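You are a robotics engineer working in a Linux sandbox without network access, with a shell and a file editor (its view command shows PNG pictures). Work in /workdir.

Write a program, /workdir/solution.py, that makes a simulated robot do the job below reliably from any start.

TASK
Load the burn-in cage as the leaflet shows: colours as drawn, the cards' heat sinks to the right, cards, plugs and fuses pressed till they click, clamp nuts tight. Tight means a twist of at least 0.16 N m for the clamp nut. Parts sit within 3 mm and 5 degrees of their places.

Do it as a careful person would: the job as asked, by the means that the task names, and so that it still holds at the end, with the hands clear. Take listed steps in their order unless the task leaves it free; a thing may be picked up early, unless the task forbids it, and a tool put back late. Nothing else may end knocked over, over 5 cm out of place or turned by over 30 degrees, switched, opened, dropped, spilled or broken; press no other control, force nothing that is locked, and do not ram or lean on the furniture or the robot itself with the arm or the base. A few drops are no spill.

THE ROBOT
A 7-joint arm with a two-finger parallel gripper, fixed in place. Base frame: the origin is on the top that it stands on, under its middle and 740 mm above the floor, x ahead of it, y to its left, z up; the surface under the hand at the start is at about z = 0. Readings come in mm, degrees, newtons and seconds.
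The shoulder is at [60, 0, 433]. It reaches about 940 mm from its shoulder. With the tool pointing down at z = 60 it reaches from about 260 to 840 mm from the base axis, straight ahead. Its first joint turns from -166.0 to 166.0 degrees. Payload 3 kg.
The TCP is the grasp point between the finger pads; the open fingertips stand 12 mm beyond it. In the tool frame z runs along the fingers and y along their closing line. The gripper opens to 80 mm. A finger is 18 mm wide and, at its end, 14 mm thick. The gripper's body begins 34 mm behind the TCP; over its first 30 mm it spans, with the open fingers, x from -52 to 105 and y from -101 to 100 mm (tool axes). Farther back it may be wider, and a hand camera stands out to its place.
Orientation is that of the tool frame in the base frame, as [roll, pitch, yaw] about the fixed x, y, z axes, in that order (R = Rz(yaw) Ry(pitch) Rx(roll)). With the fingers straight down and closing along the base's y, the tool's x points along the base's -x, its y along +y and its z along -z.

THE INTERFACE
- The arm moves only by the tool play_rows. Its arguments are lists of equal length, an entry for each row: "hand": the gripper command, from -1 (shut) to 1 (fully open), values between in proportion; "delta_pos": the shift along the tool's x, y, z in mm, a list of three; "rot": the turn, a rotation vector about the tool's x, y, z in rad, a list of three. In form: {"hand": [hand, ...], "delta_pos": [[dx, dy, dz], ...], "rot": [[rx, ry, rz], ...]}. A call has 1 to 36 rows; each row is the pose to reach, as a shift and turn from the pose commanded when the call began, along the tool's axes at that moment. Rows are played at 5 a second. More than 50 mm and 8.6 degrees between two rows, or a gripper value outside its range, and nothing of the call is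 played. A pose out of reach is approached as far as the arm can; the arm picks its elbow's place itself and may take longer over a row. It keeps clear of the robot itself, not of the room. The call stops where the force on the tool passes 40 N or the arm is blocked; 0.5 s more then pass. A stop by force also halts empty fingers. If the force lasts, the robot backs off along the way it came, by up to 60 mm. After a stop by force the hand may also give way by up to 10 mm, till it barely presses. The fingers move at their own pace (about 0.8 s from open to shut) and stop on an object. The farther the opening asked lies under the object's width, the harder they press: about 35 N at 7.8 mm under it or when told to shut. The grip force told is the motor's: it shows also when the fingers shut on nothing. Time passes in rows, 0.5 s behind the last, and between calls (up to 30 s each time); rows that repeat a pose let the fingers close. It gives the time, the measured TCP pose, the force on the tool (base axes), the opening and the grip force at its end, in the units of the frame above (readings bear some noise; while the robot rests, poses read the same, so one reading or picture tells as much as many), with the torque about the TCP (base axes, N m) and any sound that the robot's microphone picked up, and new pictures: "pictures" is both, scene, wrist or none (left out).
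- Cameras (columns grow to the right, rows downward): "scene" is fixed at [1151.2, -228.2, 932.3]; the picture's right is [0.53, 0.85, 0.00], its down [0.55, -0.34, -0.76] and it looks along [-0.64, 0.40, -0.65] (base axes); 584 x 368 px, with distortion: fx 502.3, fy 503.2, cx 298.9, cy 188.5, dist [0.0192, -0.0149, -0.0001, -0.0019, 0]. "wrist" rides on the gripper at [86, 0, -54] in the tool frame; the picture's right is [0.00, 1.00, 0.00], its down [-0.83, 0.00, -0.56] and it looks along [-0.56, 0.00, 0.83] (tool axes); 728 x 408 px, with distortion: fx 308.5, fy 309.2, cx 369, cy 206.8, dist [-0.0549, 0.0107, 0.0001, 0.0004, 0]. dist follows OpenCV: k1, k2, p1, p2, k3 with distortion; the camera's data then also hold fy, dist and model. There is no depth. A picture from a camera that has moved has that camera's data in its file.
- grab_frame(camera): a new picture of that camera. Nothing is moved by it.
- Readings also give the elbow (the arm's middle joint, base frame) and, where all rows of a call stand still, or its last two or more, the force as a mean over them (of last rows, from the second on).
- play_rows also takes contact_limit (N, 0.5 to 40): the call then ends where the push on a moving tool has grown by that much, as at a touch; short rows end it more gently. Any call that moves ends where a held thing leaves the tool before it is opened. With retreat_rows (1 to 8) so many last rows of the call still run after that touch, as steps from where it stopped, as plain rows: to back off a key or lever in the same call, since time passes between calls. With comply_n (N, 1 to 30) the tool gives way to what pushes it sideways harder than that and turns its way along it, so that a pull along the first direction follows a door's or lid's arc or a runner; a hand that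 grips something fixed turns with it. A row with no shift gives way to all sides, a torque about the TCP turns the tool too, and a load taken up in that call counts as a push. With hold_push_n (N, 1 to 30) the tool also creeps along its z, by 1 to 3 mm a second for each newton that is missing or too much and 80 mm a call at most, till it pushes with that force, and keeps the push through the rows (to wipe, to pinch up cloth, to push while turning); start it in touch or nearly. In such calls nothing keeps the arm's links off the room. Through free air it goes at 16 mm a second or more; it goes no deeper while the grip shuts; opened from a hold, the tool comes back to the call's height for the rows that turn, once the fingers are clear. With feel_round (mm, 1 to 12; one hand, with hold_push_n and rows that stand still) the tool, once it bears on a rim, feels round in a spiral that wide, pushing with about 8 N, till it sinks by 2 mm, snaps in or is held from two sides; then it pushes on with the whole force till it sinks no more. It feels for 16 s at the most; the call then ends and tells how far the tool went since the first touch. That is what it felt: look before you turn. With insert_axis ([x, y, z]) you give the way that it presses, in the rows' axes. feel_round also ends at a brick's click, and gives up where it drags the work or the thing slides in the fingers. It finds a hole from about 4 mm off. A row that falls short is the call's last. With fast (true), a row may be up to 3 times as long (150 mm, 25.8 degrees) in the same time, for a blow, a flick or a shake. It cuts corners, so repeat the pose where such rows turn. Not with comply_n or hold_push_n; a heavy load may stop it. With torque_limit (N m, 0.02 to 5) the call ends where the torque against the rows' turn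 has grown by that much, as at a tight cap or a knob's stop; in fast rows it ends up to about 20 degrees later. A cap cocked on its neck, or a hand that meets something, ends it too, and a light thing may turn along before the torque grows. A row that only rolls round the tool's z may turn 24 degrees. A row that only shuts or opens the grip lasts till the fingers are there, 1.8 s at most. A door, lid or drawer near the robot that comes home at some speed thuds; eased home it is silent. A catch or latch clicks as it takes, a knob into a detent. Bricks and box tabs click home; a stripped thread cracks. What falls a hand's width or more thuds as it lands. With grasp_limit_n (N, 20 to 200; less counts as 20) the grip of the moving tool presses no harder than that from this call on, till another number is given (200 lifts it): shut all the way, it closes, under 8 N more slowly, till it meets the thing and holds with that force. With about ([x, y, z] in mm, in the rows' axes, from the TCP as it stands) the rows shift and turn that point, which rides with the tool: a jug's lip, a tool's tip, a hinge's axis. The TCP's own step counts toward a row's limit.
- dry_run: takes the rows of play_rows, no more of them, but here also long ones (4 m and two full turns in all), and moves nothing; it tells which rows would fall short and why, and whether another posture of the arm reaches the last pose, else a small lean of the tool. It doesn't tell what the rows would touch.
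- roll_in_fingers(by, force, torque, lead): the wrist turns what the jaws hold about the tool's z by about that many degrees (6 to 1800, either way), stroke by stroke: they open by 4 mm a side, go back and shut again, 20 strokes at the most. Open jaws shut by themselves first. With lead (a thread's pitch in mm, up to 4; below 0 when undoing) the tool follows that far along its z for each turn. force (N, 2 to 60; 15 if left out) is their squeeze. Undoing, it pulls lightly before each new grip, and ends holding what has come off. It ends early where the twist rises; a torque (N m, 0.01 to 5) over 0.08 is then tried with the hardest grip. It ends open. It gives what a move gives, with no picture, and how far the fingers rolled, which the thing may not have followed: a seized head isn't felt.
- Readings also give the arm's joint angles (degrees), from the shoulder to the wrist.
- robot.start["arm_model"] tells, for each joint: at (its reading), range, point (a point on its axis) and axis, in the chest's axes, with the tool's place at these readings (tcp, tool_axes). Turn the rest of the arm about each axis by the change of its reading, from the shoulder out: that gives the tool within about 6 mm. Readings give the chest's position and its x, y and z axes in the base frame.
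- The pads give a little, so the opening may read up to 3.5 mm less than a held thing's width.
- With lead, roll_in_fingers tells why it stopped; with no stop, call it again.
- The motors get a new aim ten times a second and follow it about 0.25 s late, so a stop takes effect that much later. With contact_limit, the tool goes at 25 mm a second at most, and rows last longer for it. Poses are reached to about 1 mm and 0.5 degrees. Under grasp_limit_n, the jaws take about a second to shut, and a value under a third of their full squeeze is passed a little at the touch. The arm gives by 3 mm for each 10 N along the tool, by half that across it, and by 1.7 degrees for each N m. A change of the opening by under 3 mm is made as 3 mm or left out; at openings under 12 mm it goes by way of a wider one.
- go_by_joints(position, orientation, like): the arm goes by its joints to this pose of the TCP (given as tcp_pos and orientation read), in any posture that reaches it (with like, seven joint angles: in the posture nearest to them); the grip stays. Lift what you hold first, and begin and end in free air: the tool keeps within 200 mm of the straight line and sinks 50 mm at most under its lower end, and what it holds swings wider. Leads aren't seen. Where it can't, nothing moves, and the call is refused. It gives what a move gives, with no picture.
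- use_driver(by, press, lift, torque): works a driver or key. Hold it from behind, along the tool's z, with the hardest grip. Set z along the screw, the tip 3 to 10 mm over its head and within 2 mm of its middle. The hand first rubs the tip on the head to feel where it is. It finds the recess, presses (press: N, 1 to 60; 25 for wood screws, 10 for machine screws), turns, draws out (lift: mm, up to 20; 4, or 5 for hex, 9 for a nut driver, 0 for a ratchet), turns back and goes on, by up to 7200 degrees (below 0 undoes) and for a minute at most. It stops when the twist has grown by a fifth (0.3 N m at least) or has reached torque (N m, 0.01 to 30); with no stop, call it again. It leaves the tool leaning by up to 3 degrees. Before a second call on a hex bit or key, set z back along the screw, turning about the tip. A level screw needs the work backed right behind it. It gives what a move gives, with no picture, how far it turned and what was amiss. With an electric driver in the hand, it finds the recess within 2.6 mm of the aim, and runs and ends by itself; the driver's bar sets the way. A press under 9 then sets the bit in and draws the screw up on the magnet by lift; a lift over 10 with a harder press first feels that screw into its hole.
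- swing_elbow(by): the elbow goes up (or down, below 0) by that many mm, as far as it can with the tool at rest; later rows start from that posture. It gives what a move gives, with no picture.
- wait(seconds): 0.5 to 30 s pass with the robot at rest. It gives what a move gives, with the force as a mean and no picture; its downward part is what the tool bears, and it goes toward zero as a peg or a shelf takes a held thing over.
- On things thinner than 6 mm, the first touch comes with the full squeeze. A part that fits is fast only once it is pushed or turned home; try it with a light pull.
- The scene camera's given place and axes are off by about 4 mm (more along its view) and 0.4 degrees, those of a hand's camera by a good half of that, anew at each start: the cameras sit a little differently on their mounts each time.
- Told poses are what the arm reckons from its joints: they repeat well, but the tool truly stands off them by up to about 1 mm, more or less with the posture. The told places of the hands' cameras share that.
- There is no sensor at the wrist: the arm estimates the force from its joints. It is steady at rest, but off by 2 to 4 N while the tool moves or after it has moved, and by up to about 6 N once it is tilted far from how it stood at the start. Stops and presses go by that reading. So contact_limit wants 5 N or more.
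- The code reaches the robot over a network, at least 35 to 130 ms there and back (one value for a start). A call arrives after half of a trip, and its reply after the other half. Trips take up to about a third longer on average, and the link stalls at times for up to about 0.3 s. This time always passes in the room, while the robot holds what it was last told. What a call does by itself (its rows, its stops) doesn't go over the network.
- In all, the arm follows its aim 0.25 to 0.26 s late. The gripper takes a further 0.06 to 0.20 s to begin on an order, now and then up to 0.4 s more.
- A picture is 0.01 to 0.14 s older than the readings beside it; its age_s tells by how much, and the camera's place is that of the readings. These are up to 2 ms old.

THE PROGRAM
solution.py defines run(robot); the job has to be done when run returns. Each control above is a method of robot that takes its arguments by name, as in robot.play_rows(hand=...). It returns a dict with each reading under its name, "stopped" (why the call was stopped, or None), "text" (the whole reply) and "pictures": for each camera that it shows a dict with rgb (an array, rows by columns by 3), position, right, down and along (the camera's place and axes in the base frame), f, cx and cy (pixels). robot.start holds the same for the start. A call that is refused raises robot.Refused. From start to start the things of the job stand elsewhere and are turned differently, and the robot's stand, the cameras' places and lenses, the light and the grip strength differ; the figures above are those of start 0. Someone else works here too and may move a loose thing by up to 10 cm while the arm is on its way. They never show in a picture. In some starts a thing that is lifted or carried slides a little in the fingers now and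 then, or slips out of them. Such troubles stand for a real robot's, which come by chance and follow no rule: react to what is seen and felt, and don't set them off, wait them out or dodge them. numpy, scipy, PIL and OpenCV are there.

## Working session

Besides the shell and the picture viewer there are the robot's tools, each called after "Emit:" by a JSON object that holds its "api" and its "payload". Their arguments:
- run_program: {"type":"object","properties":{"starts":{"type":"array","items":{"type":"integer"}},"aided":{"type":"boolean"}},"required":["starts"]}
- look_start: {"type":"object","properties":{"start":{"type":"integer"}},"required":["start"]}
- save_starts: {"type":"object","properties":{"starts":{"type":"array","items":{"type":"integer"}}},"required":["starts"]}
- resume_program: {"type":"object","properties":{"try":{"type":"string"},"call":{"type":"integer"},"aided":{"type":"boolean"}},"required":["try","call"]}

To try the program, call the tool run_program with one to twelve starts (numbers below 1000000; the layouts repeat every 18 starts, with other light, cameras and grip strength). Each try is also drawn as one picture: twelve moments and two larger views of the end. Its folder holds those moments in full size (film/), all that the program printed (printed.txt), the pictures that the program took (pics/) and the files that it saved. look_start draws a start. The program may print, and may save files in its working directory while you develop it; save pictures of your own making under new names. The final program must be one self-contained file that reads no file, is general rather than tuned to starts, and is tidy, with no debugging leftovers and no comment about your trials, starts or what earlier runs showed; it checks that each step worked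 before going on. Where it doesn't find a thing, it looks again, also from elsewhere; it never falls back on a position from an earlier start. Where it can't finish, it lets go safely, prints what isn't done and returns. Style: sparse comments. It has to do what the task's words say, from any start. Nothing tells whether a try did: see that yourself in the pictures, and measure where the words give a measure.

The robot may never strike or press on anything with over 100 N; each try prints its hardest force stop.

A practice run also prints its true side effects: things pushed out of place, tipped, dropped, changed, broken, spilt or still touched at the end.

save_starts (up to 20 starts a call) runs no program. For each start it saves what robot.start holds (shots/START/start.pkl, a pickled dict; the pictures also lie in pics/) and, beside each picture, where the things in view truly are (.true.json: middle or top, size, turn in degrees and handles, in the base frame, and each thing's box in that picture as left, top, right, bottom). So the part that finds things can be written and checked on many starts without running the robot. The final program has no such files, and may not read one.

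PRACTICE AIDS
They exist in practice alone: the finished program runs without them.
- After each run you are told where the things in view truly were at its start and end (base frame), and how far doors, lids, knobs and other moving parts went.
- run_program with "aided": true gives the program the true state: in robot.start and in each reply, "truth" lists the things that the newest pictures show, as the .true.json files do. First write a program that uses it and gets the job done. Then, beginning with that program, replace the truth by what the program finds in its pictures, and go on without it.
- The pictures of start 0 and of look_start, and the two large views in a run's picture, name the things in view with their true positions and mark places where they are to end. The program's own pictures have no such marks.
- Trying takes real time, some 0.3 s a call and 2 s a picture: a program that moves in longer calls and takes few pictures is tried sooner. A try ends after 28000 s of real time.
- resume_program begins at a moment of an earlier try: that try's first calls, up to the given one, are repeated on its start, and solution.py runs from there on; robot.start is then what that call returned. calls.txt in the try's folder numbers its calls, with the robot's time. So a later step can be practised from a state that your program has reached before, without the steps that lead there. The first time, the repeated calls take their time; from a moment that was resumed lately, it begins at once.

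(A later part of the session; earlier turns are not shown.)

```bash
cd /workdir; cat > nt.sh <<'E'
#!/bin/bash
# nt.sh run from to [pattern]: notes with call numbers
awk -v a=$2 -v b=$3 '/^[0-9]/{n=$1} n>=a && n<=b && /^#/{print n, $0}' runs/$1/trace.txt | grep -E "${4:-.}" | sed "s/  */ /g; s/\[ /[/g; s/ # / /" | cut -c1-${W:-150}
E
chmod +x nt.sh; for s in 72 73; do echo == $s; ./nt.sh 014_start$s 80 1200 "fallen|TROUB|move|set down|stock" | sed 's/\(stock [0-9]*\).*/\1/' | awk '!/stock/ || $3!=last {print} /stock/{last=$3}'; done
```

```text
== 72
87 TROUBLE the red card slipped out of the fingers
125 fallen red card [-244. -8. 84.] [-242.4 14.08 62.45] [-0.08 0.58 0.81] 0.7
125 stock 19
125 move red card 17 [-240, 8, 105] yaw-96 lean-15/5 w12+5 c5.9 [-80, 57, 124] yaw-90 lean-51/0 w12+10 c11.1
149 move blue card 3 [-282, 23, 92] yaw-90 lean-22/0 w12+10 c1.1 [-48, 41, 116] yaw-90 lean-22/0 w12+7 c2.2
177 TROUBLE the blue card did not go in
179 TROUBLE a part could not be set down
219 fallen blue card [-130. -80. 6.] [-123.12 -77.96 48.32] [-0.12 0.38 -0.92] 0.15
229 fallen blue card [-94. -80. 36.] [-117.21 -69.66 58.22] [0.13 -0.63 -0.77] 0.25
274 fallen blue card [-112. -80. 24.] [-126.11 -85.95 51.33] [0.03 -0.55 -0.84] 0.09
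283 fallen blue card [-142. 40. 24.] [-154.26 35.5 49.9 ] [-0.42 0.01 -0.91] 0.61
283 move blue card 60 [-174, 73, 78] yaw-79 lean-40/-25 w2+10 c16.5 [-237, 140, 103] yaw-101 lean1/18 w2+10 c16.6
287 TROUBLE the blue card is not where it was
325 fallen blue card [-130. -80. 6.] [-126.68 -77.73 48.27] [-0.14 0.47 -0.87] 0.15
335 fallen blue card [-94. -80. 36.] [-125.29 -81.11 48.29] [0.09 -0.41 -0.91] 0.12
375 fallen blue card [-106. -80. 30.] [-124.23 -87.57 50.5 ] [-0.03 -0.54 -0.84] 0.09
384 fallen blue card [-142. 40. 24.] [-154.16 35.59 49.69] [-0.42 0.01 -0.91] 0.63
384 move blue card 59 [-174, 73, 77] yaw-80 lean-40/-25 w2+7 c16.0 [-237, 140, 103] yaw-101 lean1/18 w2+10 c16.6
387 TROUBLE the blue card is not where it was
426 fallen blue card [-118. -80. 6.] [-126.72 -80.26 48.64] [0.16 -0.52 -0.84] 0.13
435 fallen blue card [-4. -80. 114.] [36.28 -65.98 89.76] [0.01 0.99 0.17] 0.26
476 fallen blue card [-94. -80. 42.] [-100.16 -96.43 58.31] [-0.43 -0.51 -0.75] 0.17
484 fallen blue card [-34. -38. 138.] [-0.21 -38.64 131.27] [0.42 0.89 0.16] 0.19
484 stock 18
484 move blue card 10 [-349, 18, 93] yaw0 lean22/0 w40+10 c6.7 [-44, 37, 117] yaw-0 lean22/0 w40+10 c3.8
507 move yellow card 7 [-210, 19, 94] yaw179 lean-0/0 w40+10 c3.6 [-16, 37, 118] yaw-180 lean-0/0 w40+10 c3.0
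520 TROUBLE the yellow card slipped out of the fingers
557 fallen yellow card [-112. 22. 96.] [-153.24 23.88 97. ] [-0.99 0.02 0.17] 0.7
569 fallen blue card [-118. -80. 6.] [-118.07 -76.37 53.04] [-0.13 0.19 -0.97] 0.1
577 fallen blue card [-4. -80. 114.] [21.19 -65.31 89.75] [-0. 0.62 0.78] 0.24
618 fallen blue card [-94. -80. 42.] [-119.48 -74.23 51.84] [0.19 -0.42 -0.89] 0.14
626 fallen blue card [-34. -38. 138.] [-4.94 -42.47 126.88] [0.46 0.76 0.46] 0.16
626 stock 17
626 move yellow card 18 [-107, 25, 111] yaw2 lean45/-1 w40+10 c7.0 [-22, 37, 134] yaw-0 lean-35/0 w40+10 c10.6
636 TROUBLE the yellow card slipped out of the fingers
676 fallen yellow card [2. 178. 6.] [6.4 172.76 43.04] [-0.16 0.18 -0.97] 0.41
686 fallen yellow card [-34. 178. 6.] [-21.11 180.56 41.77] [-0.04 -0.11 -0.99] 0.4
701 fallen blue card [-112. -80. 18.] [-127.84 -81.65 49.96] [0.07 -0.55 -0.83] 0.11
710 fallen blue card [-142. 46. 18.] [-156.87 34.3 49.72] [-0.48 0.05 -0.87] 0.42
750 fallen yellow card [-34. 178. 6.] [-11.85 178.85 43.36] [-0.01 0.27 -0.96] 0.45
758 fallen yellow card [56. 142. 12.] [54.65 137.73 48.01] [-0.03 0.01 -1. ] 0.28
774 fallen blue card [-112. -80. 24.] [-126.97 -83.67 49.93] [-0.07 0.55 -0.83] 0.1
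783 fallen blue card [-142. 46. 18.] [-154.09 35.76 48.75] [-0.41 0.01 -0.91] 0.67
783 stock 18
783 move yellow card 9 [-315, 19, 93] yaw-0 lean12/0 w40+10 c6.1 [-14, 37, 117] yaw-0 lean12/0 w40+10 c3.3
805 move red card 8 [-175, 18, 100] yaw180 lean0/-0 w40+5 c5.3 [48, 37, 124] yaw-180 lean-0/0 w40+10 c3.0
823 move blue card 56 [-171, 34, 86] yaw-79 lean-14/-24 w2+10 c10.4 [-243, 135, 89] yaw-133 lean0/19 w2+10 c17.2
827 TROUBLE the blue card is not where it was
865 fallen blue card [-136. 40. 30.] [-165.71 35.99 40.65] [-0.82 0.22 -0.53] 0.72
874 fallen yellow card [2. 178. 6.] [-0.22 172.82 43.99] [0.15 0.21 -0.97] 0.42
884 fallen yellow card [-34. 178. 6.] [-14.48 179.2 40.82] [0. -0.19 -0.98] 0.45
925 fallen yellow card [-34. 178. 6.] [-28.07 179.1 41.29] [0.01 0.09 -1. ] 0.42
933 fallen yellow card [56. 142. 12.] [54.15 137.86 47.93] [-0.03 0.01 -1. ] 0.36
933 TROUBLE no blue card was found within reach
970 fallen blue card [-136. 40. 30.] [-166.09 36.23 38.69] [-0.84 0.22 -0.5 ] 0.75
979 fallen yellow card [2. 178. 6.] [-0.43 179.41 39.16] [0.01 -0.24 -0.97] 0.42
989 fallen yellow card [-34. 178. 6.] [-18.57 177.22 44.62] [0.05 -0.16 -0.99] 0.46
1030 fallen yellow card [-28. 178. 6.] [-9.85 172.94 45.06] [-0.15 0.21 -0.97] 0.42
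1038 fallen yellow card [56. 142. 12.] [54.46 137.85 47.57] [-0.03 0.01 -1. ] 0.33
1038 TROUBLE no blue card was found within reach
1075 fallen blue card [-136. 40. 30.] [-166.17 35.73 42.02] [-0.8 0.23 -0.56] 0.73
1084 fallen yellow card [-34. 178. 6.] [-11.63 177.17 43.64] [0.04 -0.27 -0.96] 0.46
1094 fallen yellow card [2. 178. 6.] [1.58 178.78 42.41] [0.01 -0.36 -0.93] 0.43
1135 fallen yellow card [-34. 178. 6.] [-12.37 177.09 44.01] [-0.05 0.32 -0.94] 0.46
1143 fallen yellow card [56. 142. 12.] [54.64 137.49 47.67] [-0.03 0.02 -1. ] 0.27
1143 TROUBLE no blue card was found within reach
1180 fallen blue card [-136. 40. 30.] [-165.85 35.81 40.99] [-0.81 0.22 -0.54] 0.72
1189 fallen yellow card [2. 178. 6.] [5.84 178.85 43.12] [0.01 -0.16 -0.99] 0.45
1199 fallen yellow card [-34. 178. 6.] [-11.63 177.85 41.74] [0.04 -0.31 -0.95] 0.45
== 73
88 stock 19
88 move guide 0 [-259, 150, 56] yaw-0 lean0/6 w12+10 c0.2 [0, -5, 80] yaw-180 lean-0/0 w12+10 c0.0
95 move guide 1 [-259, 150, 56] yaw0 lean0/0 w12+10 c0.7 [0, -5, 80] yaw-180 lean-0/0 w12+10 c0.0
112 move guide 7 [-259, 94, 61] yaw-180 lean0/0 w12+5 c6.3 [0, 79, 85] yaw-0 lean-0/0 w12+10 c1.0
132 move red card 6 [-174, 15, 94] yaw0 lean0/-0 w40+10 c3.0 [-80, 37, 118] yaw-0 lean-0/0 w40+10 c3.0
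142 TROUBLE the red card slipped out of the fingers
178 fallen red card [-244. 22. 84.] [-248.49 15.55 51.01] [-0.06 -0.01 1. ] 0.66
186 fallen red card [-124. -110. 30.] [-109.54 -93.24 46.98] [-0.57 -0.02 -0.82] 0.5
198 fallen red card [-208. -80. 120.] [-232.52 -108.98 122.56] [0.49 -0.87 0.08] 0.27
204 fallen blue card [-280. 22. 84.] [-281.16 15.69 51.16] [0.04 -0. 1. ] 0.61
212 fallen yellow card [-322. 22. 78.] [-317.61 16.12 50.52] [0.03 0.02 1. ] 0.64
219 fallen yellow card [-214. 28. 84.] [-211.91 15.89 50.73] [-0.04 -0. 1. ] 0.66
255 fallen red card [-124. -110. 24.] [-109.59 -93.3 44.78] [-0.56 0. -0.83] 0.52
267 fallen red card [-106. -140. 96.] [-110.62 -101.75 62.44] [-0.68 -0.42 0.61] 0.06
267 stock 18
267 move red card 7 [-246, 16, 94] yaw-179 lean-3/-0 w40+10 c3.6 [-80, 37, 118] yaw-180 lean-0/0 w40+10 c3.0
285 move blue card 1 [-355, 16, 89] yaw-90 lean-0/-0 w12+10 c0.3 [-48, 37, 113] yaw-90 lean-0/0 w12+7 c1.1
303 move yellow card 1 [-319, 18, 89] yaw-90 lean-11/-2 w12+10 c0.2 [-16, 39, 113] yaw-90 lean-12/0 w12+7 c1.3
313 TROUBLE the yellow card slipped out of the fingers
352 fallen yellow card [-322. 40. 84.] [-317.86 33.84 53.59] [0.12 -0.39 0.91] 0.68
361 fallen red card [-124. -110. 30.] [-107.83 -86.64 47.32] [-0.74 0.06 -0.66] 0.29
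373 fallen red card [-208. -80. 120.] [-240.14 -103.46 112.16] [0.8 -0.46 0.39] 0.16
411 fallen red card [-124. -110. 24.] [-109.56 -93.25 46.25] [-0.56 -0. -0.83] 0.52
423 fallen red card [-106. -140. 96.] [-104.67 -98.97 99.93] [-0.03 -1. 0.03] 0.02
423 move yellow card 2 [-321, 49, 89] yaw-96 lean-23/-7 w12+10 c0.9 [-16, 37, 113] yaw-90 lean-0/0 w12+7 c1.1
442 move yellow card 6 [-211, 15, 94] yaw-179 lean-0/0 w40+10 c3.2 [16, 37, 118] yaw-180 lean-0/0 w40+10 c3.0
460 move blue card 7 [-283, 15, 93] yaw-179 lean-0/-0 w40+10 c3.7 [80, 37, 118] yaw-180 lean-0/0 w40+10 c3.0
470 TROUBLE the blue card slipped out of the fingers
508 fallen blue card [-202. 142. 12.] [-204.3 108.98 18.19] [-1. -0.02 -0.09] 0.6
518 fallen red card [-124. -110. 30.] [-109.78 -93.29 43.28] [-0.56 0.02 -0.83] 0.44
530 fallen red card [-208. -80. 120.] [-229.72 -109.68 116.25] [-0.35 0.93 0.07] 0.26
567 fallen red card [-124. -110. 24.] [-109.44 -93.16 45.2 ] [-0.56 0. -0.83] 0.5
579 fallen red card [-106. -140. 96.] [-113.1 -98.08 101.54] [-0.29 0.95 -0.08] 0.01
579 move blue card 71 [-197, 148, 25] yaw-100 lean-0/-1 w40+10 c3.0 [-319, 150, 25] yaw-30 lean1/0 w40+10 c3.1
585 TROUBLE the fingers met something at the blue card
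623 fallen blue card [-202. 142. 12.] [-204.47 108.89 16.89] [-1. -0.04 -0.05] 0.61
634 fallen red card [-124. -110. 24.] [-109.61 -93.53 44.12] [-0.57 0.01 -0.82] 0.42
646 fallen red card [-220. -74. 126.] [-245.24 -98.7 114.58] [-0.61 0.65 0.46] 0.27
684 fallen red card [-124. -110. 24.] [-109.56 -93.37 44.53] [-0.56 0. -0.83] 0.51
696 fallen red card [-106. -140. 96.] [-111.74 -99.87 103.84] [-0.23 -0.97 0.08] 0.03
696 move blue card 71 [-197, 148, 25] yaw79 lean0/2 w40+10 c3.1 [-320, 150, 25] yaw150 lean1/0 w40+10 c3.3
703 TROUBLE the fingers met something at the blue card
741 fallen blue card [-202. 142. 12.] [-204.13 108.94 17.87] [-1. -0.03 -0.08] 0.56
751 fallen red card [-124. -110. 30.] [-110.26 -85.67 46.62] [-0.74 0.16 -0.66] 0.28
763 fallen red card [-208. -80. 120.] [-237.17 -102.99 113.47] [-0.24 0.95 0.22] 0.19
800 fallen red card [-124. -110. 24.] [-109.62 -93.28 45.71] [-0.56 0.01 -0.83] 0.5
812 fallen red card [-106. -140. 96.] [-114.78 -99.09 109.23] [-0.36 0.9 -0.23] 0.03
812 move blue card 72 [-197, 151, 24] yaw-100 lean-15/-2 w40+10 c3.3 [-322, 151, 24] yaw-30 lean-14/0 w40+10 c3.4
816 move blue card 49 [-197, 144, 31] yaw-101 lean-35/-1 w40+10 c4.4 [-274, 123, 84] yaw150 lean62/0 w40+10 c16.8
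818 move blue card 72 [-196, 150, 28] yaw-99 lean-15/4 w40+10 c3.3 [-322, 151, 24] yaw-30 lean-18/0 w40+10 c3.5
829 set down [0.01 0.01 1.64]
858 fallen blue card [-316. 142. 18.] [-286.65 131.02 15.16] [-1. 0.01 -0.04] 0.68
867 fallen red card [-124. -110. 30.] [-109.48 -93.39 46.13] [-0.57 -0.02 -0.82] 0.5
879 fallen red card [-208. -80. 120.] [-238.37 -103.01 113.7 ] [0.6 -0.73 0.32] 0.21
917 fallen red card [-124. -110. 24.] [-109.17 -93.35 45.24] [-0.56 -0.01 -0.83] 0.55
917 stock 19
917 move blue card 49 [-321, 151, 23] yaw-30 lean-40/1 w40+10 c5.0 [-274, 123, 84] yaw150 lean62/0 w40+10 c16.8
933 set down [-0.19 0.74 0.34]
963 fallen blue card [-310. 154. 18.] [-285.03 133.72 11.58] [0.99 0.02 0.11] 0.57
972 fallen red card [-124. -110. 30.] [-102.08 -88.87 41.05] [-0.75 -0.19 -0.63] 0.28
984 fallen red card [-208. -80. 120.] [-234.74 -108.22 122.24] [0.25 -0.96 0.09] 0.26
1021 fallen red card [-124. -110. 24.] [-109.78 -93.14 45.68] [-0.56 0. -0.83] 0.48
1033 fallen red card [-106. -140. 96.] [-114.31 -97.35 92.96] [-0.05 -1. 0.03] 0.04
1033 stock 18
1033 move blue card 12 [-324, 159, 23] yaw-33 lean-45/-1 w40+10 c6.4 [86, 37, 122] yaw-0 lean39/0 w40+10 c5.1
1039 TROUBLE the fingers met something at the blue card
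1077 fallen blue card [-310. 154. 18.] [-284.65 133.34 13.1 ] [1. -0.04 0.03] 0.62
1086 fallen red card [-124. -110. 30.] [-107.95 -86.85 46.63] [-0.75 0.06 -0.66] 0.29
1098 fallen red card [-208. -80. 120.] [-236.7 -105.04 116.61] [0.26 -0.95 0.19] 0.23
1135 fallen red card [-124. -110. 24.] [-109.68 -93.24 44.19] [-0.56 0. -0.83] 0.51
1147 fallen red card [-106. -140. 96.] [-110.21 -102.15 63.93] [-0.68 -0.44 0.59] 0.08
1147 move blue card 33 [-318, 155, 24] yaw-33 lean-0/2 w40+10 c3.0 [-319, 150, 25] yaw-30 lean3/0 w40+10 c3.2
1151 move blue card 10 [-321, 158, 27] yaw-31 lean-45/7 w40+10 c5.7 [86, 37, 122] yaw-0 lean36/0 w40+10 c4.7
1154 move blue card 13 [-317, 155, 24] yaw-33 lean-33/1 w40+10 c4.5 [89, 37, 113] yaw-0 lean52/0 w40+10 c8.6
1173 TROUBLE no red card was found within reach
```

```bash
cd /workdir && ls && wc -l src/*.py && cat build.py hook.py x_drop.py
```

```text
build.py
d1.py
d10.py
d11.py
d12.py
d13.py
d14.py
d15.py
d2.py
d3.py
d4.py
d5.py
d6.py
d7.py
d8.py
d9.py
dev.py
e1.py
e2.py
e3.py
e4.py
ed.py
hook.py
k1.py
kits.pkl
lib0.py
lint.py
m1.py
m2.py
m3.py
m4.py
mont.py
nt.sh
pics
runs
shots
solution.py
src
src_bak1
start0
sub.py
t1.py
tools.py
tr.sh
v
v1.py
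why.py
x_arm.py
x_drop.py
   104 src/a_geometry.py
   262 src/b_vision.py
   117 src/c_body.py
   214 src/d_kit.py
   254 src/e_arm.py
   163 src/f_find.py
   208 src/g1_parts.py
    95 src/g2_cards.py
   195 src/h_plan.py
   406 src/i_job.py
  2018 total
import sys,glob,pickle,base64
s=''.join(open(f).read() for f in sorted(glob.glob('/workdir/src/*.py')))+open('/workdir/hook.py').read()
if len(sys.argv)>2:
    st=pickle.load(open(f'/workdir/runs/{sys.argv[1]}/states.pkl','rb'))[0][int(sys.argv[2])]
    s+=f'_STATE,_FIRST={base64.b64encode(pickle.dumps(st))!r},{sys.argv[2]}\n'
for f in sys.argv[3:]: s+=open(f).read()
open('/workdir/solution.py','w').write(s); compile(s,'s','exec')


import pickle as _pickle, time as _time, base64 as _b64, traceback as _tb
np.set_printoptions(suppress=True, precision=2, linewidth=220)
_KINDS = {k.label: k for k in [GUIDE, FUSE, BAR, NUT, *CARDS.values(), *PLUGS.values()]}
class _Spy:
    def __init__(s, robot):
        s._r, s.Refused, s.start, s.log, s.states, s.bases = robot, robot.Refused, dict(robot.start), [], {}, {}
        if 'arm_model' not in s.start:
            s.start['arm_model'] = dict(range=[[-164.0, 164.0], [-99.0, 99.0], [-164.0, 164.0], [6.0, 174.0], [-164.0, 164.0], [-33.0, 179.0], [-209.0, 119.0]], point=[[60., 0, 0]])
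        s.log.append(('start', {}, s._lean(s.start))); s.f = open('trace.txt', 'w'); s.arm = None; s.n = _FIRST
    def _lean(s, r):
        r = dict(r); r['pictures'] = {k: {a: (cv2.imencode('.png', b)[1] if a == 'rgb' else b) for a, b in p.items()} for k, p in (r.get('pictures') or {}).items()}
        return r
    def __getattr__(s, name):
        def call(**kw):
            s.n += 1
            try: r = getattr(s._r, name)(**kw)
            except s.Refused as e:
                s.log.append((name, kw, str(e))); print(s.n, name, 'REFUSED', e, file=s.f, flush=True); raise
            s.log.append((name, kw, s._lean(r)))
            a = s.arm
            if a and r.get('pictures'): s.bases[s.n] = (len(s.log) - 1, _dump(a))
            if 'tcp_pos' in r:
                P = (a.base if a else np.eye(4)) @ tool_pose(r)
                extra = [l for l in r['text'].split('\n') if not l.startswith(('chest', 'elbow', 'joints allow', 'tcp_pos', 'orientation', 'time', 'contact_force', 'torque', 'opening', 'grip_force', 'joint angles', 'mean force', 'pictures', 'truth'))]
                opts = {k: v for k, v in kw.items() if k not in ('hand', 'delta_pos', 'rot', 'position', 'orientation', 'like')}
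                print(s.n, name[:4], f"t{r['time']:.0f}", P[:3, 3].round(1), 'F', np.round((a.base[:3, :3] if a else np.eye(3)) @ r['contact_force'], 0), 'o', r['opening'], 'q', np.round(r['joint angles']).astype(int), opts or '', '; '.join(extra)[:300], file=s.f, flush=True)
                if r.get('truth') and a and r.get('pictures') and a.parts:
                    things = r['truth']['things'] if isinstance(r['truth'], dict) and 'things' in r['truth'] else r['truth']
                    try:
                        t = min(things, key=lambda t: norm(apply(a.base, t['centre']) - P[:3, 3]))
                        print('  T', t['name'], apply(a.base, t['centre']).round(1), round(wrap(t['yaw'] + heading(a.base[:, 0]))), t['tilt'], file=s.f, flush=True)
                    except Exception as e: print('  T?', e, file=s.f)
            return r
        return call
    def note(s, *a):
        print('#', *a, file=s.f, flush=True)
def note(*a):
    if a[0] == 'TROUBLE': print('!', _SPY.n, a[1])
    if _SPY: _SPY.note(*a)
def describe(st):
    T = st.tool; return f"{T[:3,3].round().astype(int).tolist()} yaw{heading(np.cross(T[:3,1],Z)*-1):.0f} lean{np.degrees(np.arcsin(-T[2,0])):.0f}/{np.degrees(np.arcsin(T[2,1])):.0f} w{st.grip.width:.0f}+{st.opening-st.grip.width:.0f} c{st.cost:.1f}"
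def _dump(a):
    d = {k: v for k, v in vars(a).items() if k not in ('robot', 'reading', 'parts', 'held')}
    d['parts'] = [{**vars(p), 'kind': p.kind.label} for p in a.parts]
    d['held'] = a.parts.index(a.held) if a.held in a.parts else None
    return copy.deepcopy(d)
def _load(a, d):
    d = dict(d); parts = []
    for v in d.pop('parts'):
        p = Part(_KINDS[v['kind']], v['pose']); vars(p).update({**v, 'kind': p.kind}); parts.append(p)
    held = d.pop('held'); vars(a).update(d); a.parts = parts; a.held = None if held is None else parts[held]
def checkpoint(job):
    _SPY.states[_SPY.n] = dict(arm=_dump(job.arm), todo=[(k.label, s) for k, s in job.todo], lodged=job.arm.parts.index(job.lodged) if job.lodged else None)
    note('CHECKPOINT', _SPY.n, 'step', 19 - len(job.todo))
def restore(job):
    if _STATE:
        d = _pickle.loads(_b64.b64decode(_STATE)); _load(job.arm, d['arm']); job.todo = [(_KINDS[k], s) for k, s in d['todo']]
        job.arm.fixtures['cage'] = CAGE_BOXES; job.lodged = None if d.get('lodged') is None else job.arm.parts[d['lodged']]
_SPY = None
_Arm_init = Arm.__init__
def _init(self, robot):
    _Arm_init(self, robot)
    if isinstance(robot, _Spy): robot.arm = self
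Arm.__init__ = _init
_run = run
def run(robot):
    global _SPY
    _SPY = _Spy(robot); t = _time.process_time()
    try: _run(_SPY)
    except Exception: print(_tb.format_exc()[-(900 if 'subset done' not in _tb.format_exc() else 12):])
    finally:
        _SPY.f.close(); _pickle.dump(_SPY.log, open('log.pkl', 'wb')); _pickle.dump((_SPY.states, _SPY.bases), open('states.pkl', 'wb')); print('calls', _SPY.n, 'cpu', round(_time.process_time() - t))
_STATE, _FIRST = None, 0
import os as _os
_ID = int(_os.getcwd().rsplit('start', 1)[1]); _rng = np.random.default_rng(_ID + _FIRST); _dropped = set()
_pick = Job.pick
def _pick2(self, part, take):
    ok = _pick(self, part, take); arm = self.arm
    if ok and part.kind.name == 'card' and len(self.todo) not in _dropped and len(self.todo) in (17, 15, 13):
        _dropped.add(len(self.todo)); far = _rng.choice((3, 6, 30))
        arm.line(about(arm.aim, np.r_[_rng.normal(0, far, 2), _rng.uniform(0, 15), _rng.normal(0, 2, 3)]))
        held, arm.held = arm.held, None; arm.grip(arm.held_width + 5); note('dropped', far); arm.held = held; arm.grip(0)
    return ok
Job.pick = _pick2
_advance = Job.advance
def _adv(self):
    if len(self.todo) <= 11: raise SystemError('subset done')
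    return _advance(self)
Job.advance = _adv
```

```bash
cd /workdir && cat src/a_geometry.py src/b_vision.py src/c_body.py
```

```text
"""Loads the burn-in cage as its leaflet shows: guides, cards, plugs, fuses, bar, nuts.

Lengths are in mm, angles in degrees. Poses are 4 x 4 matrices. The kit frame lies on the
table under the middle of the cage's board: x to the right, y toward the leaflet, z up.
"""
import collections
import contextlib
import copy
import functools
import itertools

import cv2
import numpy as np
from scipy.ndimage import gaussian_filter, maximum_filter
from scipy.spatial.transform import Rotation

X, Y, Z = np.eye(3)


# ---------------------------------------------------------------- poses

def shift(x=0.0, y=0.0, z=0.0):
    T = np.eye(4)
    T[:3, 3] = x, y, z
    return T


def twist(vector):
    """A turn given as a rotation vector in degrees."""
    T = np.eye(4)
    T[:3, :3] = cv2.Rodrigues(np.radians(np.asarray(vector, float)))[0]
    return T


def turn(axis, degrees):
    return twist(axis * degrees)


def nudge(six):
    return shift(*six[:3]) @ twist(six[3:6])


def inverse(T):
    out = np.eye(4)
    out[:3, :3] = T[:3, :3].T
    out[:3, 3] = -T[:3, :3].T @ T[:3, 3]
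    return out


def apply(T, points):
    return np.asarray(points, float) @ T[:3, :3].T + T[:3, 3]


def rotation_of(T):
    return np.degrees(Rotation.from_matrix(T[:3, :3]).as_rotvec())


def heading(vector):
    return float(np.degrees(np.arctan2(vector[1], vector[0])))


def wrap(angle, period=360.0):
    return (angle + period / 2) % period - period / 2


def unit(v):
    return v / (np.linalg.norm(v, axis=-1, keepdims=True) + 1e-12)


def norm(v):
    return float(np.linalg.norm(v))


def gap(A, B):
    """Distance and angle between two poses."""
    return norm(A[:3, 3] - B[:3, 3]), norm(rotation_of(inverse(A) @ B))


def blend(A, B, t):
    T = A @ twist(rotation_of(inverse(A) @ B) * t)
    T[:3, 3] = A[:3, 3] + (B[:3, 3] - A[:3, 3]) * t
    return T


def tool_pose(reading):
    T = shift(*reading["tcp_pos"])
    T[:3, :3] = Rotation.from_euler("xyz", reading["orientation"], degrees=True).as_matrix()
    return T


def up(height, pose):
    return shift(z=height) @ pose


def backed(height, tool):
    """The tool drawn back on the steepest way that runs along its pads."""
    return shift(*unit(Z - tool[:3, 1] * tool[2, 1]) * height) @ tool


def hand_down(point, yaw, lean=0.0):
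    """Fingers down, the camera looking toward yaw; a lean above 0 lowers the camera's side."""
    return shift(*point) @ turn(Z, yaw) @ turn(Y, 180.0 - lean)


# ---------------------------------------------------------------- pictures and model fitting

class View:
    """A picture with its camera's pose in the frame that the caller works in."""

    def __init__(self, picture, pose, tool=None, opening=80.0, gain=1.0):
        self.rgb = picture["rgb"].astype(np.float32) * np.float32(gain)
        self.pose, self.tool, self.opening = pose, tool, opening
        self.focal = np.array([picture["f"], picture.get("fy", picture["f"])], float)
        self.centre = np.array([picture["cx"], picture["cy"]], float)
        self.dist = np.array(picture.get("dist", np.zeros(5)), float)
        self.size = np.array(self.rgb.shape[1::-1])
        self.maps = {}
        self.free = np.ones(self.rgb.shape[:2], np.uint8)
        if tool is not None:
            self.hide_fingers()

    @staticmethod
    def told_pose(picture):
        u, _, v = np.linalg.svd(np.array([picture[k] for k in ("right", "down", "along")], float).T)
        T = shift(*picture["position"])
        T[:3, :3] = u @ v
        return T

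    def hide_fingers(self):
        half = self.opening / 2
        pad = [(x, half + y, z) for x in (-10, 10) for y in (-1, 15.5) for z in (-8, 13)]
        shank = [(x, half + y, z) for x in (-12, 12) for y, z in ((8, -7), (16, -7), (12, -35), (28, -22), (28, -35))]
        for part, side in itertools.product((pad, shank), (1, -1)):
            uv = self.project(apply(self.tool, np.array(part) * (1, side, 1)))
            cv2.fillConvexPoly(self.free, cv2.convexHull(np.round(uv).astype(np.int32)), 0)

    def hide_box(self, B):
        pixels = np.stack(np.meshgrid(*(np.arange(1.5, n, 4) for n in self.size)), -1)
        rays, eye = self.rays(pixels) @ B[:3, :3] + 1e-9, (self.pose[:3, 3] - B[:3, 3]) @ B[:3, :3]
        near, far = (-np.sign(rays) * B[3, :3] - eye) / rays, (np.sign(rays) * B[3, :3] - eye) / rays
        missed = (near.max(1).clip(0) > far.min(1)).reshape(pixels.shape[:2]).astype(np.uint8)
        self.free &= cv2.resize(cv2.erode(missed, None), tuple(map(int, self.size)), interpolation=cv2.INTER_NEAREST)

    def without(self, groups):
        """A copy in which the hull of each group of points is hidden."""
        other = copy.copy(self)
        other.free = self.free.copy()
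        for points in groups:
            if ((points - self.pose[:3, 3]) @ self.pose[:3, 2]).min() > 20:
                cv2.fillConvexPoly(other.free, cv2.convexHull(np.round(self.project(points)).astype(np.int32)), 0)
        other.free = cv2.erode(other.free, np.ones((5, 5), np.uint8))
        return other

    def project(self, points, pose=None):
        pose = self.pose if pose is None else pose
        q = (np.asarray(points, float) - pose[:3, 3]) @ pose[:3, :3]
        x, y = (np.clip(q[..., k] / np.maximum(q[..., 2], 1.0), -2.5, 2.5) for k in (0, 1))
        k1, k2, p1, p2, k3 = self.dist
        r2 = x * x + y * y
        g = 1 + r2 * (k1 + r2 * (k2 + r2 * k3))
        u = x * g + 2 * p1 * x * y + p2 * (r2 + 2 * x * x)
        v = y * g + p1 * (r2 + 2 * y * y) + 2 * p2 * x * y
        return np.stack([u, v], -1) * self.focal + self.centre

    def rays(self, uv):
        K = np.array([[self.focal[0], 0, self.centre[0]], [0, self.focal[1], self.centre[1]], [0, 0, 1]])
        flat = cv2.undistortPoints(np.asarray(uv, float).reshape(-1, 1, 2), K, self.dist).reshape(-1, 2)
        return np.c_[flat, np.ones(len(flat))] @ self.pose[:3, :3].T

    def shows(self, uv, margin=3):
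        inside = np.all((uv >= margin) & (uv <= self.size - 1 - margin), -1)
        ij = np.clip(np.round(uv), 0, self.size - 1).astype(int)
        return inside & (self.free[ij[..., 1], ij[..., 0]] > 0)

    def map(self, tint):
        """A grey picture in which things of this tint stand out bright."""
        if tint not in self.maps:
            grey = np.ascontiguousarray(self.rgb @ np.array(CONTRASTS[tint], np.float32))
            self.maps[tint] = cv2.GaussianBlur(grey, (0, 0), 1.0) if tint in ("cream", "white") else grey
        return self.maps[tint]

    def mask(self, tint):
        """How surely each pixel has this tint, from 0 to 1."""
        tint = {"white": "cream", "steel": "light"}.get(tint, tint)
        if (tint, "mask") not in self.maps:
            red, green, blue = cv2.split(cv2.GaussianBlur(self.rgb, (0, 0), 0.8))
            total = red + green + blue + 20
            verdure = (green - (red + blue) / 2) / (green + 8)
            if tint in ("light", "dark"):
                small = np.clip(cv2.resize(total, None, fx=0.25, fy=0.25, interpolation=cv2.INTER_AREA) / 3, 0, 255)
                around = 3.0 * cv2.resize(cv2.medianBlur(small.astype(np.uint8), 31), total.shape[::-1])
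            masks = {
                "red": lambda: ramp((red - green) / total, 0.2, 0.3),
                "yellow": lambda: ramp((green - blue) / total, 0.12, 0.2) * ramp((red - green) / total, 0, 0.03),
                "blue": lambda: ramp((blue - red) / total, 0.14, 0.24),
                "cream": lambda: ramp((red - blue) / total, 0, 0.02) * ramp((red - blue) / total, 0.2, 0.12) * ramp(total, 130, 220),
                "light": lambda: ramp(total / around, 1.0, 1.2) * ramp(verdure, 0.1, 0.05),
                "dark": lambda: ramp(total / around, 0.9, 0.65) * ramp(verdure, 0.12, 0.07),
                "green": lambda: ramp(verdure, 0.25, 0.4),
                "mat": lambda: ramp(verdure, 0.04, 0.13)}
            self.maps[tint, "mask"] = masks[tint]().astype(np.float32)
        return self.maps[tint, "mask"]


UNTINTED, FAINT = ("any", "other"), ("white", "cream", "steel")
CONTRASTS = {
    "dark": (0.6, -1.0, 0.0), "green": (-0.9, 1.0, 0.0), "hole": (-0.2, -0.2, -0.2), "light": (0.4, 0.0, 0.3),
    "red": (0.8, -0.9, 0.0), "yellow": (0.45, 0.35, -0.9), "blue": (-0.45, -0.45, 0.9),
    "cream": (1.1, -0.2, -0.8), "white": (1.1, -0.2, -0.8), "metal": (1.0, -1.1, 0.4), "steel": (0.4, 0.0, 0.3),
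}


def ramp(values, zero, one):
    return np.clip((values - zero) / (one - zero), 0, 1)


def sample(image, uv):
    uv = np.asarray(uv, np.float32)
    grid = uv.reshape(-1, uv.shape[-2], 2)
    out = cv2.remap(image, grid, None, cv2.INTER_LINEAR, borderMode=cv2.BORDER_REPLICATE)
    return out.reshape(uv.shape[:-1] + image.shape[2:])


def rectangle(x, y, half_x, half_y):
    return [(x - half_x, y - half_y), (x + half_x, y - half_y), (x + half_x, y + half_y), (x - half_x, y + half_y)]


def circle(x, y, radius, sides=12):
    return [(x + radius * np.cos(a), y + radius * np.sin(a)) for a in np.arange(sides) * 2 * np.pi / sides]


class Shape:
    """Convex prisms whose faces carry the name of the contrast that they show in."""

    def __init__(self):
        self.corners = np.zeros((0, 3))
        self.faces, self.tints, self.edges, self.solids, self.roundings = [], [], [], [], []

    def add(self, outline, z0, z1, top=None, sides=None, bottom=None, solid=True, pose=np.eye(4), rounding=0.0):
        n, c, f = len(outline), len(self.corners), len(self.faces)
        points = [(x, y, z) for z in (z0, z1) for x, y in outline]
        self.corners = np.vstack([self.corners, apply(pose, points)])
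        for i in range(n):
            j = (i + 1) % n
            self.faces.append((c + i, c + j, c + n + j))
            self.edges += [(c + i, c + j, f + i, f + n + 1), (c + n + i, c + n + j, f + i, f + n),
                           (c + j, c + n + j, f + i, f + j)]
        self.faces += [(c + n, c + n + 1, c + n + 2), (c + 2, c + 1, c)]
        self.tints += [sides] * n + [top, bottom]
        self.roundings += [rounding] * (n + 2)
        if solid:
            self.solids.append(slice(f, f + n + 2))
        return self

    def planes(self, corners):
        a, b, c = corners[np.array(self.faces).T]
        normals = unit(np.cross(b - a, c - a))
        return normals, np.sum(normals * a, 1)

    def hides(self, corners, points, eye):
        normals, offsets = self.planes(corners)
        hidden = np.zeros(len(points), bool)
        for part in self.solids:
            depth = offsets[part] - 0.15 - points @ normals[part].T
            rate = (eye - points) @ normals[part].T
            t = depth / np.where(np.abs(rate) < 1e-9, 1e-9, rate)
            enter = np.where(rate < 0, t, 0).max(1).clip(0)
            hidden |= enter < np.where(rate >= 0, t, 1).min(1).clip(None, 1)
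        return hidden

    def outline(self, corners, view, eye_pose, spacing):
        """Points on the borders of the tinted faces that face the camera."""
        eye = eye_pose[:3, 3]
        normals, offsets = self.planes(corners)
        facing = normals @ eye - offsets > 0
        pixels = view.project(corners, eye_pose)
        found = []
        for i, j, f, g in self.edges:
            for a, b in ((f, g), (g, f)):
                if facing[a] and self.tints[a] and not (facing[b] and self.tints[b] == self.tints[a]):
                    count = int(np.clip(norm(pixels[i] - pixels[j]) / spacing, 1, 60))
                    out = unit(normals[b] - normals[a] * (normals[a] @ normals[b]))
                    inset = 0 * out
                    if self.roundings[a] and not facing[b]:
                        both = normals[a] + normals[b]
                        side = unit(np.cross(corners[j] - corners[i], corners[i] - eye))
                        inset = self.roundings[a] * (side * np.sign(side @ both) - both)
                    found += [(i, j, t, out, inset, self.tints[a]) for t in (np.arange(count) + 1) / (count + 1)]
        return [np.array(column) for column in zip(*found)]


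class Edges:
    """The model's border points in one view, matched with the picture's edges."""

    def __init__(self, shape, corners, view, eye_pose, reach, blockers=(), spacing=4.0):
        self.view, self.expected, self.count = view, 0, 0
        found = shape.outline(corners, view, eye_pose, spacing)
        if not found:
            return
        self.i, self.j, self.t, out, self.inset, tint = found
        points = self.points(corners)
        uv = view.project(points, eye_pose)
        along = unit(view.project(points + 0.3 * unit(corners[self.j] - corners[self.i]), eye_pose) - uv)
        normal = along[:, ::-1] * (1, -1)
        normal *= np.sign(np.sum(normal * (view.project(points + 0.3 * out, eye_pose) - uv), 1))[:, None]
        seen = view.shows(uv + 2 * normal) & view.shows(uv - 2 * normal)
        for other, its_corners in [(shape, corners), *blockers]:
            seen &= ~other.hides(its_corners, points - self.inset, eye_pose[:3, 3])
        steps = np.arange(-reach - 1.5, reach + 1.6, 0.5)
        lines = uv[:, None] + steps[:, None] * normal[:, None]
        fall = np.zeros((len(uv), len(steps) - 4), np.float32)
        for name in set(tint):
            mine, plain = tint == name, name in UNTINTED or name in FAINT and reach <= 3
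            image = view.rgb if plain else view.map(name)
            profile = sum(sample(image, lines[mine] + s * along[mine, None]) for s in (-1, 0, 1)) / 3
            change = profile[:, :-4] - profile[:, 4:]
            fall[mine] = np.linalg.norm(change, axis=-1) / 2.5 if plain else change
        seen &= ~np.isin(tint, UNTINTED) | (reach <= 4)
        steps, rows = steps[2:-2], np.arange(len(uv))
        peaks = (fall[:, 1:-1] >= fall[:, :-2]) & (fall[:, 1:-1] > fall[:, 2:])
        best = np.argmax(peaks * fall[:, 1:-1] / (1 + (steps[1:-1] / reach) ** 2), 1) + 1
        a, b, c = (fall[rows, best + k] for k in (-1, 0, 1))
        offset = steps[best] + 0.25 * np.clip((a - c) / np.minimum(a - 2 * b + c, -1e-6), -1, 1)
        keep = seen & peaks[rows, best - 1] & (b > 4)
        self.expected, self.count = int(seen.sum()), int(keep.sum())
        self.i, self.j, self.t, self.inset, self.normal = (a[keep] for a in (self.i, self.j, self.t, self.inset, normal))
        self.target = (uv + offset[:, None] * normal)[keep]
        self.weight = np.clip(b[keep] / 18, 0, 1)

    def points(self, corners):
        return corners[self.i] + self.t[:, None] * (corners[self.j] - corners[self.i]) + self.inset

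    def misses(self, corners, eye_pose):
        return np.sum((self.view.project(self.points(corners), eye_pose) - self.target) * self.normal, 1)


def fit(shape, views, state, spread, reaches, blockers=()):
    """Fits numbers x, which are about 0 within spread, to the views' edges.

    state(x) gives the shape's corners and the views' camera poses. Returns x and the share of
    the model's visible border that lies on an edge.
    """
    spread = np.asarray(spread, float)
    x, share = np.zeros(len(spread)), 0.0
    for reach in reaches:
        corners, eyes = state(x)
        matches = [Edges(shape, corners, v, eye, reach, blockers) for v, eye in zip(views, eyes)]
        if sum(m.count for m in matches) < 8:
            return x, 0.0

        def misses(x):
            corners, eyes = state(x)
            return np.concatenate([m.misses(corners, eye) for m, eye in zip(matches, eyes) if m.count])

        strength = np.concatenate([m.weight for m in matches if m.count])
        r = misses(x)
        J = np.stack([(misses(x + 0.01 * e) - r) / 0.01 for e in np.eye(len(x))], 1)
        step = np.zeros(len(x))
        for scale in np.geomspace(reach, max(0.15 * reach, 0.5), 5):
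            w = strength / (1 + ((r + J @ step) / scale) ** 2) ** 2 / max(1.0, scale)
            step = -np.linalg.solve((J.T * w) @ J + np.diag(spread ** -2), (J.T * w) @ r + x / spread ** 2)
        x = x + step
        share = float(np.sum(np.abs(r + J @ step) < 1.0) / max(sum(m.expected for m in matches), 1))
    return x, share


# ---------------------------------------------------------------- the arm's kinematics and room

LINKS = [(0, 0, 0), (0, 0, -90), (0, 316, 90), (82.5, 0, 90), (-82.5, 384, -90), (0, 0, 90), (88, 0, 90)]
TOOL = shift(z=207.0) @ turn(Z, 135.0)
READ_SIGN = np.array([1, 1, 1, -1, 1, -1, 1])
READ_ZERO = np.array([0, 0, 0, 0, 0, 180, 45])
LEVERS = np.array([9.0, 9.0, 7.0, 7.0, 4.0, 4.0, 2.0])  # about how many mm the hand moves for a degree
LINK_BOXES = [(1, (-55, -194, -55), (55, 55, 115)), (2, (-55, -55, -121), (130, 105, 55)),
              (3, (-130, -55, -55), (55, 120, 105)), (4, (-55, -55, -265), (55, 75, -130)),
              (4, (-50, 30, -150), (50, 128, 52)), (5, (-48, -51, -44), (132, 80, 56))]


def link_frames(joints):
    """The frames of the seven joints and of the tool, from the shoulder, for joint readings."""
    T, frames = np.eye(4), []
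    for (a, d, alpha), q in zip(LINKS, np.radians(READ_ZERO + READ_SIGN * np.asarray(joints))):
        c, s, ca, sa = np.cos(q), np.sin(q), np.cos(np.radians(alpha)), np.sin(np.radians(alpha))
        T = T @ np.array([[c, -s, 0, a], [s * ca, c * ca, -sa, -sa * d], [s * sa, c * sa, ca, ca * d], [0, 0, 0, 1]])
        frames.append(T)
    return frames + [T @ TOOL]


def postures(tool, limits, step=1.0):
    """Joint readings that reach a tool pose given from the shoulder, swept over the last joint."""
    last = tool @ inverse(TOOL)
    q7 = np.radians(READ_ZERO[6] + np.arange(limits[6, 0], limits[6, 1], step))
    x6 = np.outer(np.cos(q7), last[:3, 0]) - np.outer(np.sin(q7), last[:3, 1])
    y6 = np.tile(-last[:3, 2], (len(q7), 1))
    z6 = np.cross(x6, y6)
    wrist = last[:3, 3] - 88 * x6
    upper, fore, span = np.hypot(316, 82.5), np.hypot(384, 82.5), np.linalg.norm(wrist, axis=1)
    found = []
    with np.errstate(invalid="ignore"):
        bend = np.arccos((upper ** 2 + fore ** 2 - span ** 2) / (2 * upper * fore))
        q4 = np.arctan2(316, 82.5) + np.arctan2(384, 82.5) + bend - 2 * np.pi
        slant = np.arccos((fore ** 2 + span ** 2 - upper ** 2) / (2 * fore * span)) + np.arctan2(82.5, 384)
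        wx, wy = np.sum(wrist * x6, 1), np.sum(wrist * y6, 1)
        for side in (1, -1):
            q6 = np.arctan2(wx, wy) + side * np.arccos(span * np.cos(slant) / np.hypot(wx, wy))
            z5 = np.sin(q6)[:, None] * x6 + np.cos(q6)[:, None] * y6
            x5 = np.cos(q6)[:, None] * x6 - np.sin(q6)[:, None] * y6
            x4 = unit(z5 * np.sum(wrist * z5, 1)[:, None] - wrist)
            z4 = np.cross(x4, z5)
            q5 = np.arctan2(-np.sum(x5 * z4, 1), np.sum(x5 * x4, 1))
            z3 = np.sin(q4)[:, None] * x4 + np.cos(q4)[:, None] * z5
            x3 = np.cos(q4)[:, None] * x4 - np.sin(q4)[:, None] * z5
            for flip in (1, -1):
                q1, q2 = np.arctan2(flip * z3[:, 1], flip * z3[:, 0]), flip * np.arccos(z3[:, 2])
                z2 = np.c_[-np.sin(q1), np.cos(q1), 0 * q1]
                q3 = np.arctan2(np.sum(x3 * z2, 1), np.sum(x3 * np.cross(z2, z3), 1))
                found.append(np.degrees(np.c_[q1, q2, q3, q4, q5, q6, q7]))
        joints = (np.vstack(found) - READ_ZERO) * READ_SIGN
        joints[:, 5] = wrap(joints[:, 5])
        return joints[np.all((joints >= limits[:, 0]) & (joints <= limits[:, 1]), 1)]


def box(low, high, pose=np.eye(4)):
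    """A box as its pose with the half sizes in the last row."""
    low, high = np.array(low, float), np.array(high, float)
    B = pose @ shift(*(low + high) / 2)
    B[3, :3] = np.abs(high - low) / 2
    return B


def corners_of(B):
    return apply(B, np.array(list(itertools.product((-1, 1), repeat=3))) * B[3, :3])


def carry(T, boxes):
    boxes = np.array(boxes, float).reshape(-1, 4, 4)
    out = boxes.copy()
    out[:, :3] = T[:3, :3] @ boxes[:, :3]
    out[:, :3, 3] += T[:3, 3]
    return out


def clearance(first, second, each=False):
    """The least distance between two sets of boxes by separating axes, in all or to each of the second."""
    if not len(first) or not len(second):
        return 999.0
    A, B = first[:, None], second[None]
    R = np.swapaxes(A[..., :3, :3], -1, -2) @ B[..., :3, :3]
    t = np.einsum("...ji,...j->...i", A[..., :3, :3], B[..., :3, 3] - A[..., :3, 3])
    a, b = np.broadcast_arrays(A[..., 3, :3], B[..., 3, :3])
    S = np.abs(R)
    along_a = np.abs(t) - a - np.einsum("...ij,...j->...i", S, b)
    along_b = np.abs(np.einsum("...ij,...i->...j", R, t)) - b - np.einsum("...ij,...i->...j", S, a)
    apart = np.maximum(along_a.max(-1), along_b.max(-1))
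    near = apart < 40
    if near.any():
        R, S, t, a, b = R[near], S[near], t[near], a[near], b[near]
        p, q = [1, 2, 0], [2, 0, 1]
        across = (np.abs(t[:, q, None] * R[:, p] - t[:, p, None] * R[:, q])
                  - a[:, p, None] * S[:, q] - a[:, q, None] * S[:, p]
                  - b[:, None, p] * S[:, :, q] - b[:, None, q] * S[:, :, p])
        across = np.where(S < 0.999, across / np.sqrt(np.maximum(1 - R * R, 1e-4)), -999)
        apart[near] = np.maximum(apart[near], across.max((1, 2)))
    return apart.min(0) if each else float(apart.min())


def finger_boxes(opening):
    h = opening / 2
    parts = [((-9, h, -7), (9, h + 14, 10)), ((-7, h, 10), (7, h + 14, 12)),
             ((-10, h + 8, -15), (10, h + 21, -7)), ((-11, h + 12, -35), (11, h + 27, -15))]
    return np.array([box(np.multiply(low, (1, s, 1)), np.multiply(high, (1, s, 1))) for low, high in parts for s in (1, -1)])


HAND_BOXES = np.array([
    box((-19, -101, -44), (19, 101, -34)), box((-23, -103, -70), (23, 103, -44)), box((-29, -103, -118), (29, 103, -70)),
    box((-53, -17, -84), (-23, 17, -45)), box((-14, -14, -14), (14, 14, 14), shift(95, 0, -67) @ turn(Y, -34)),
    box((25, -7, -103), (85, 7, -70)), box((-46, -96, -165), (46, 96, -115))])


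def arm_boxes(frames):
    return np.array([box(low, high, frames[k]) for k, low, high in LINK_BOXES])
```

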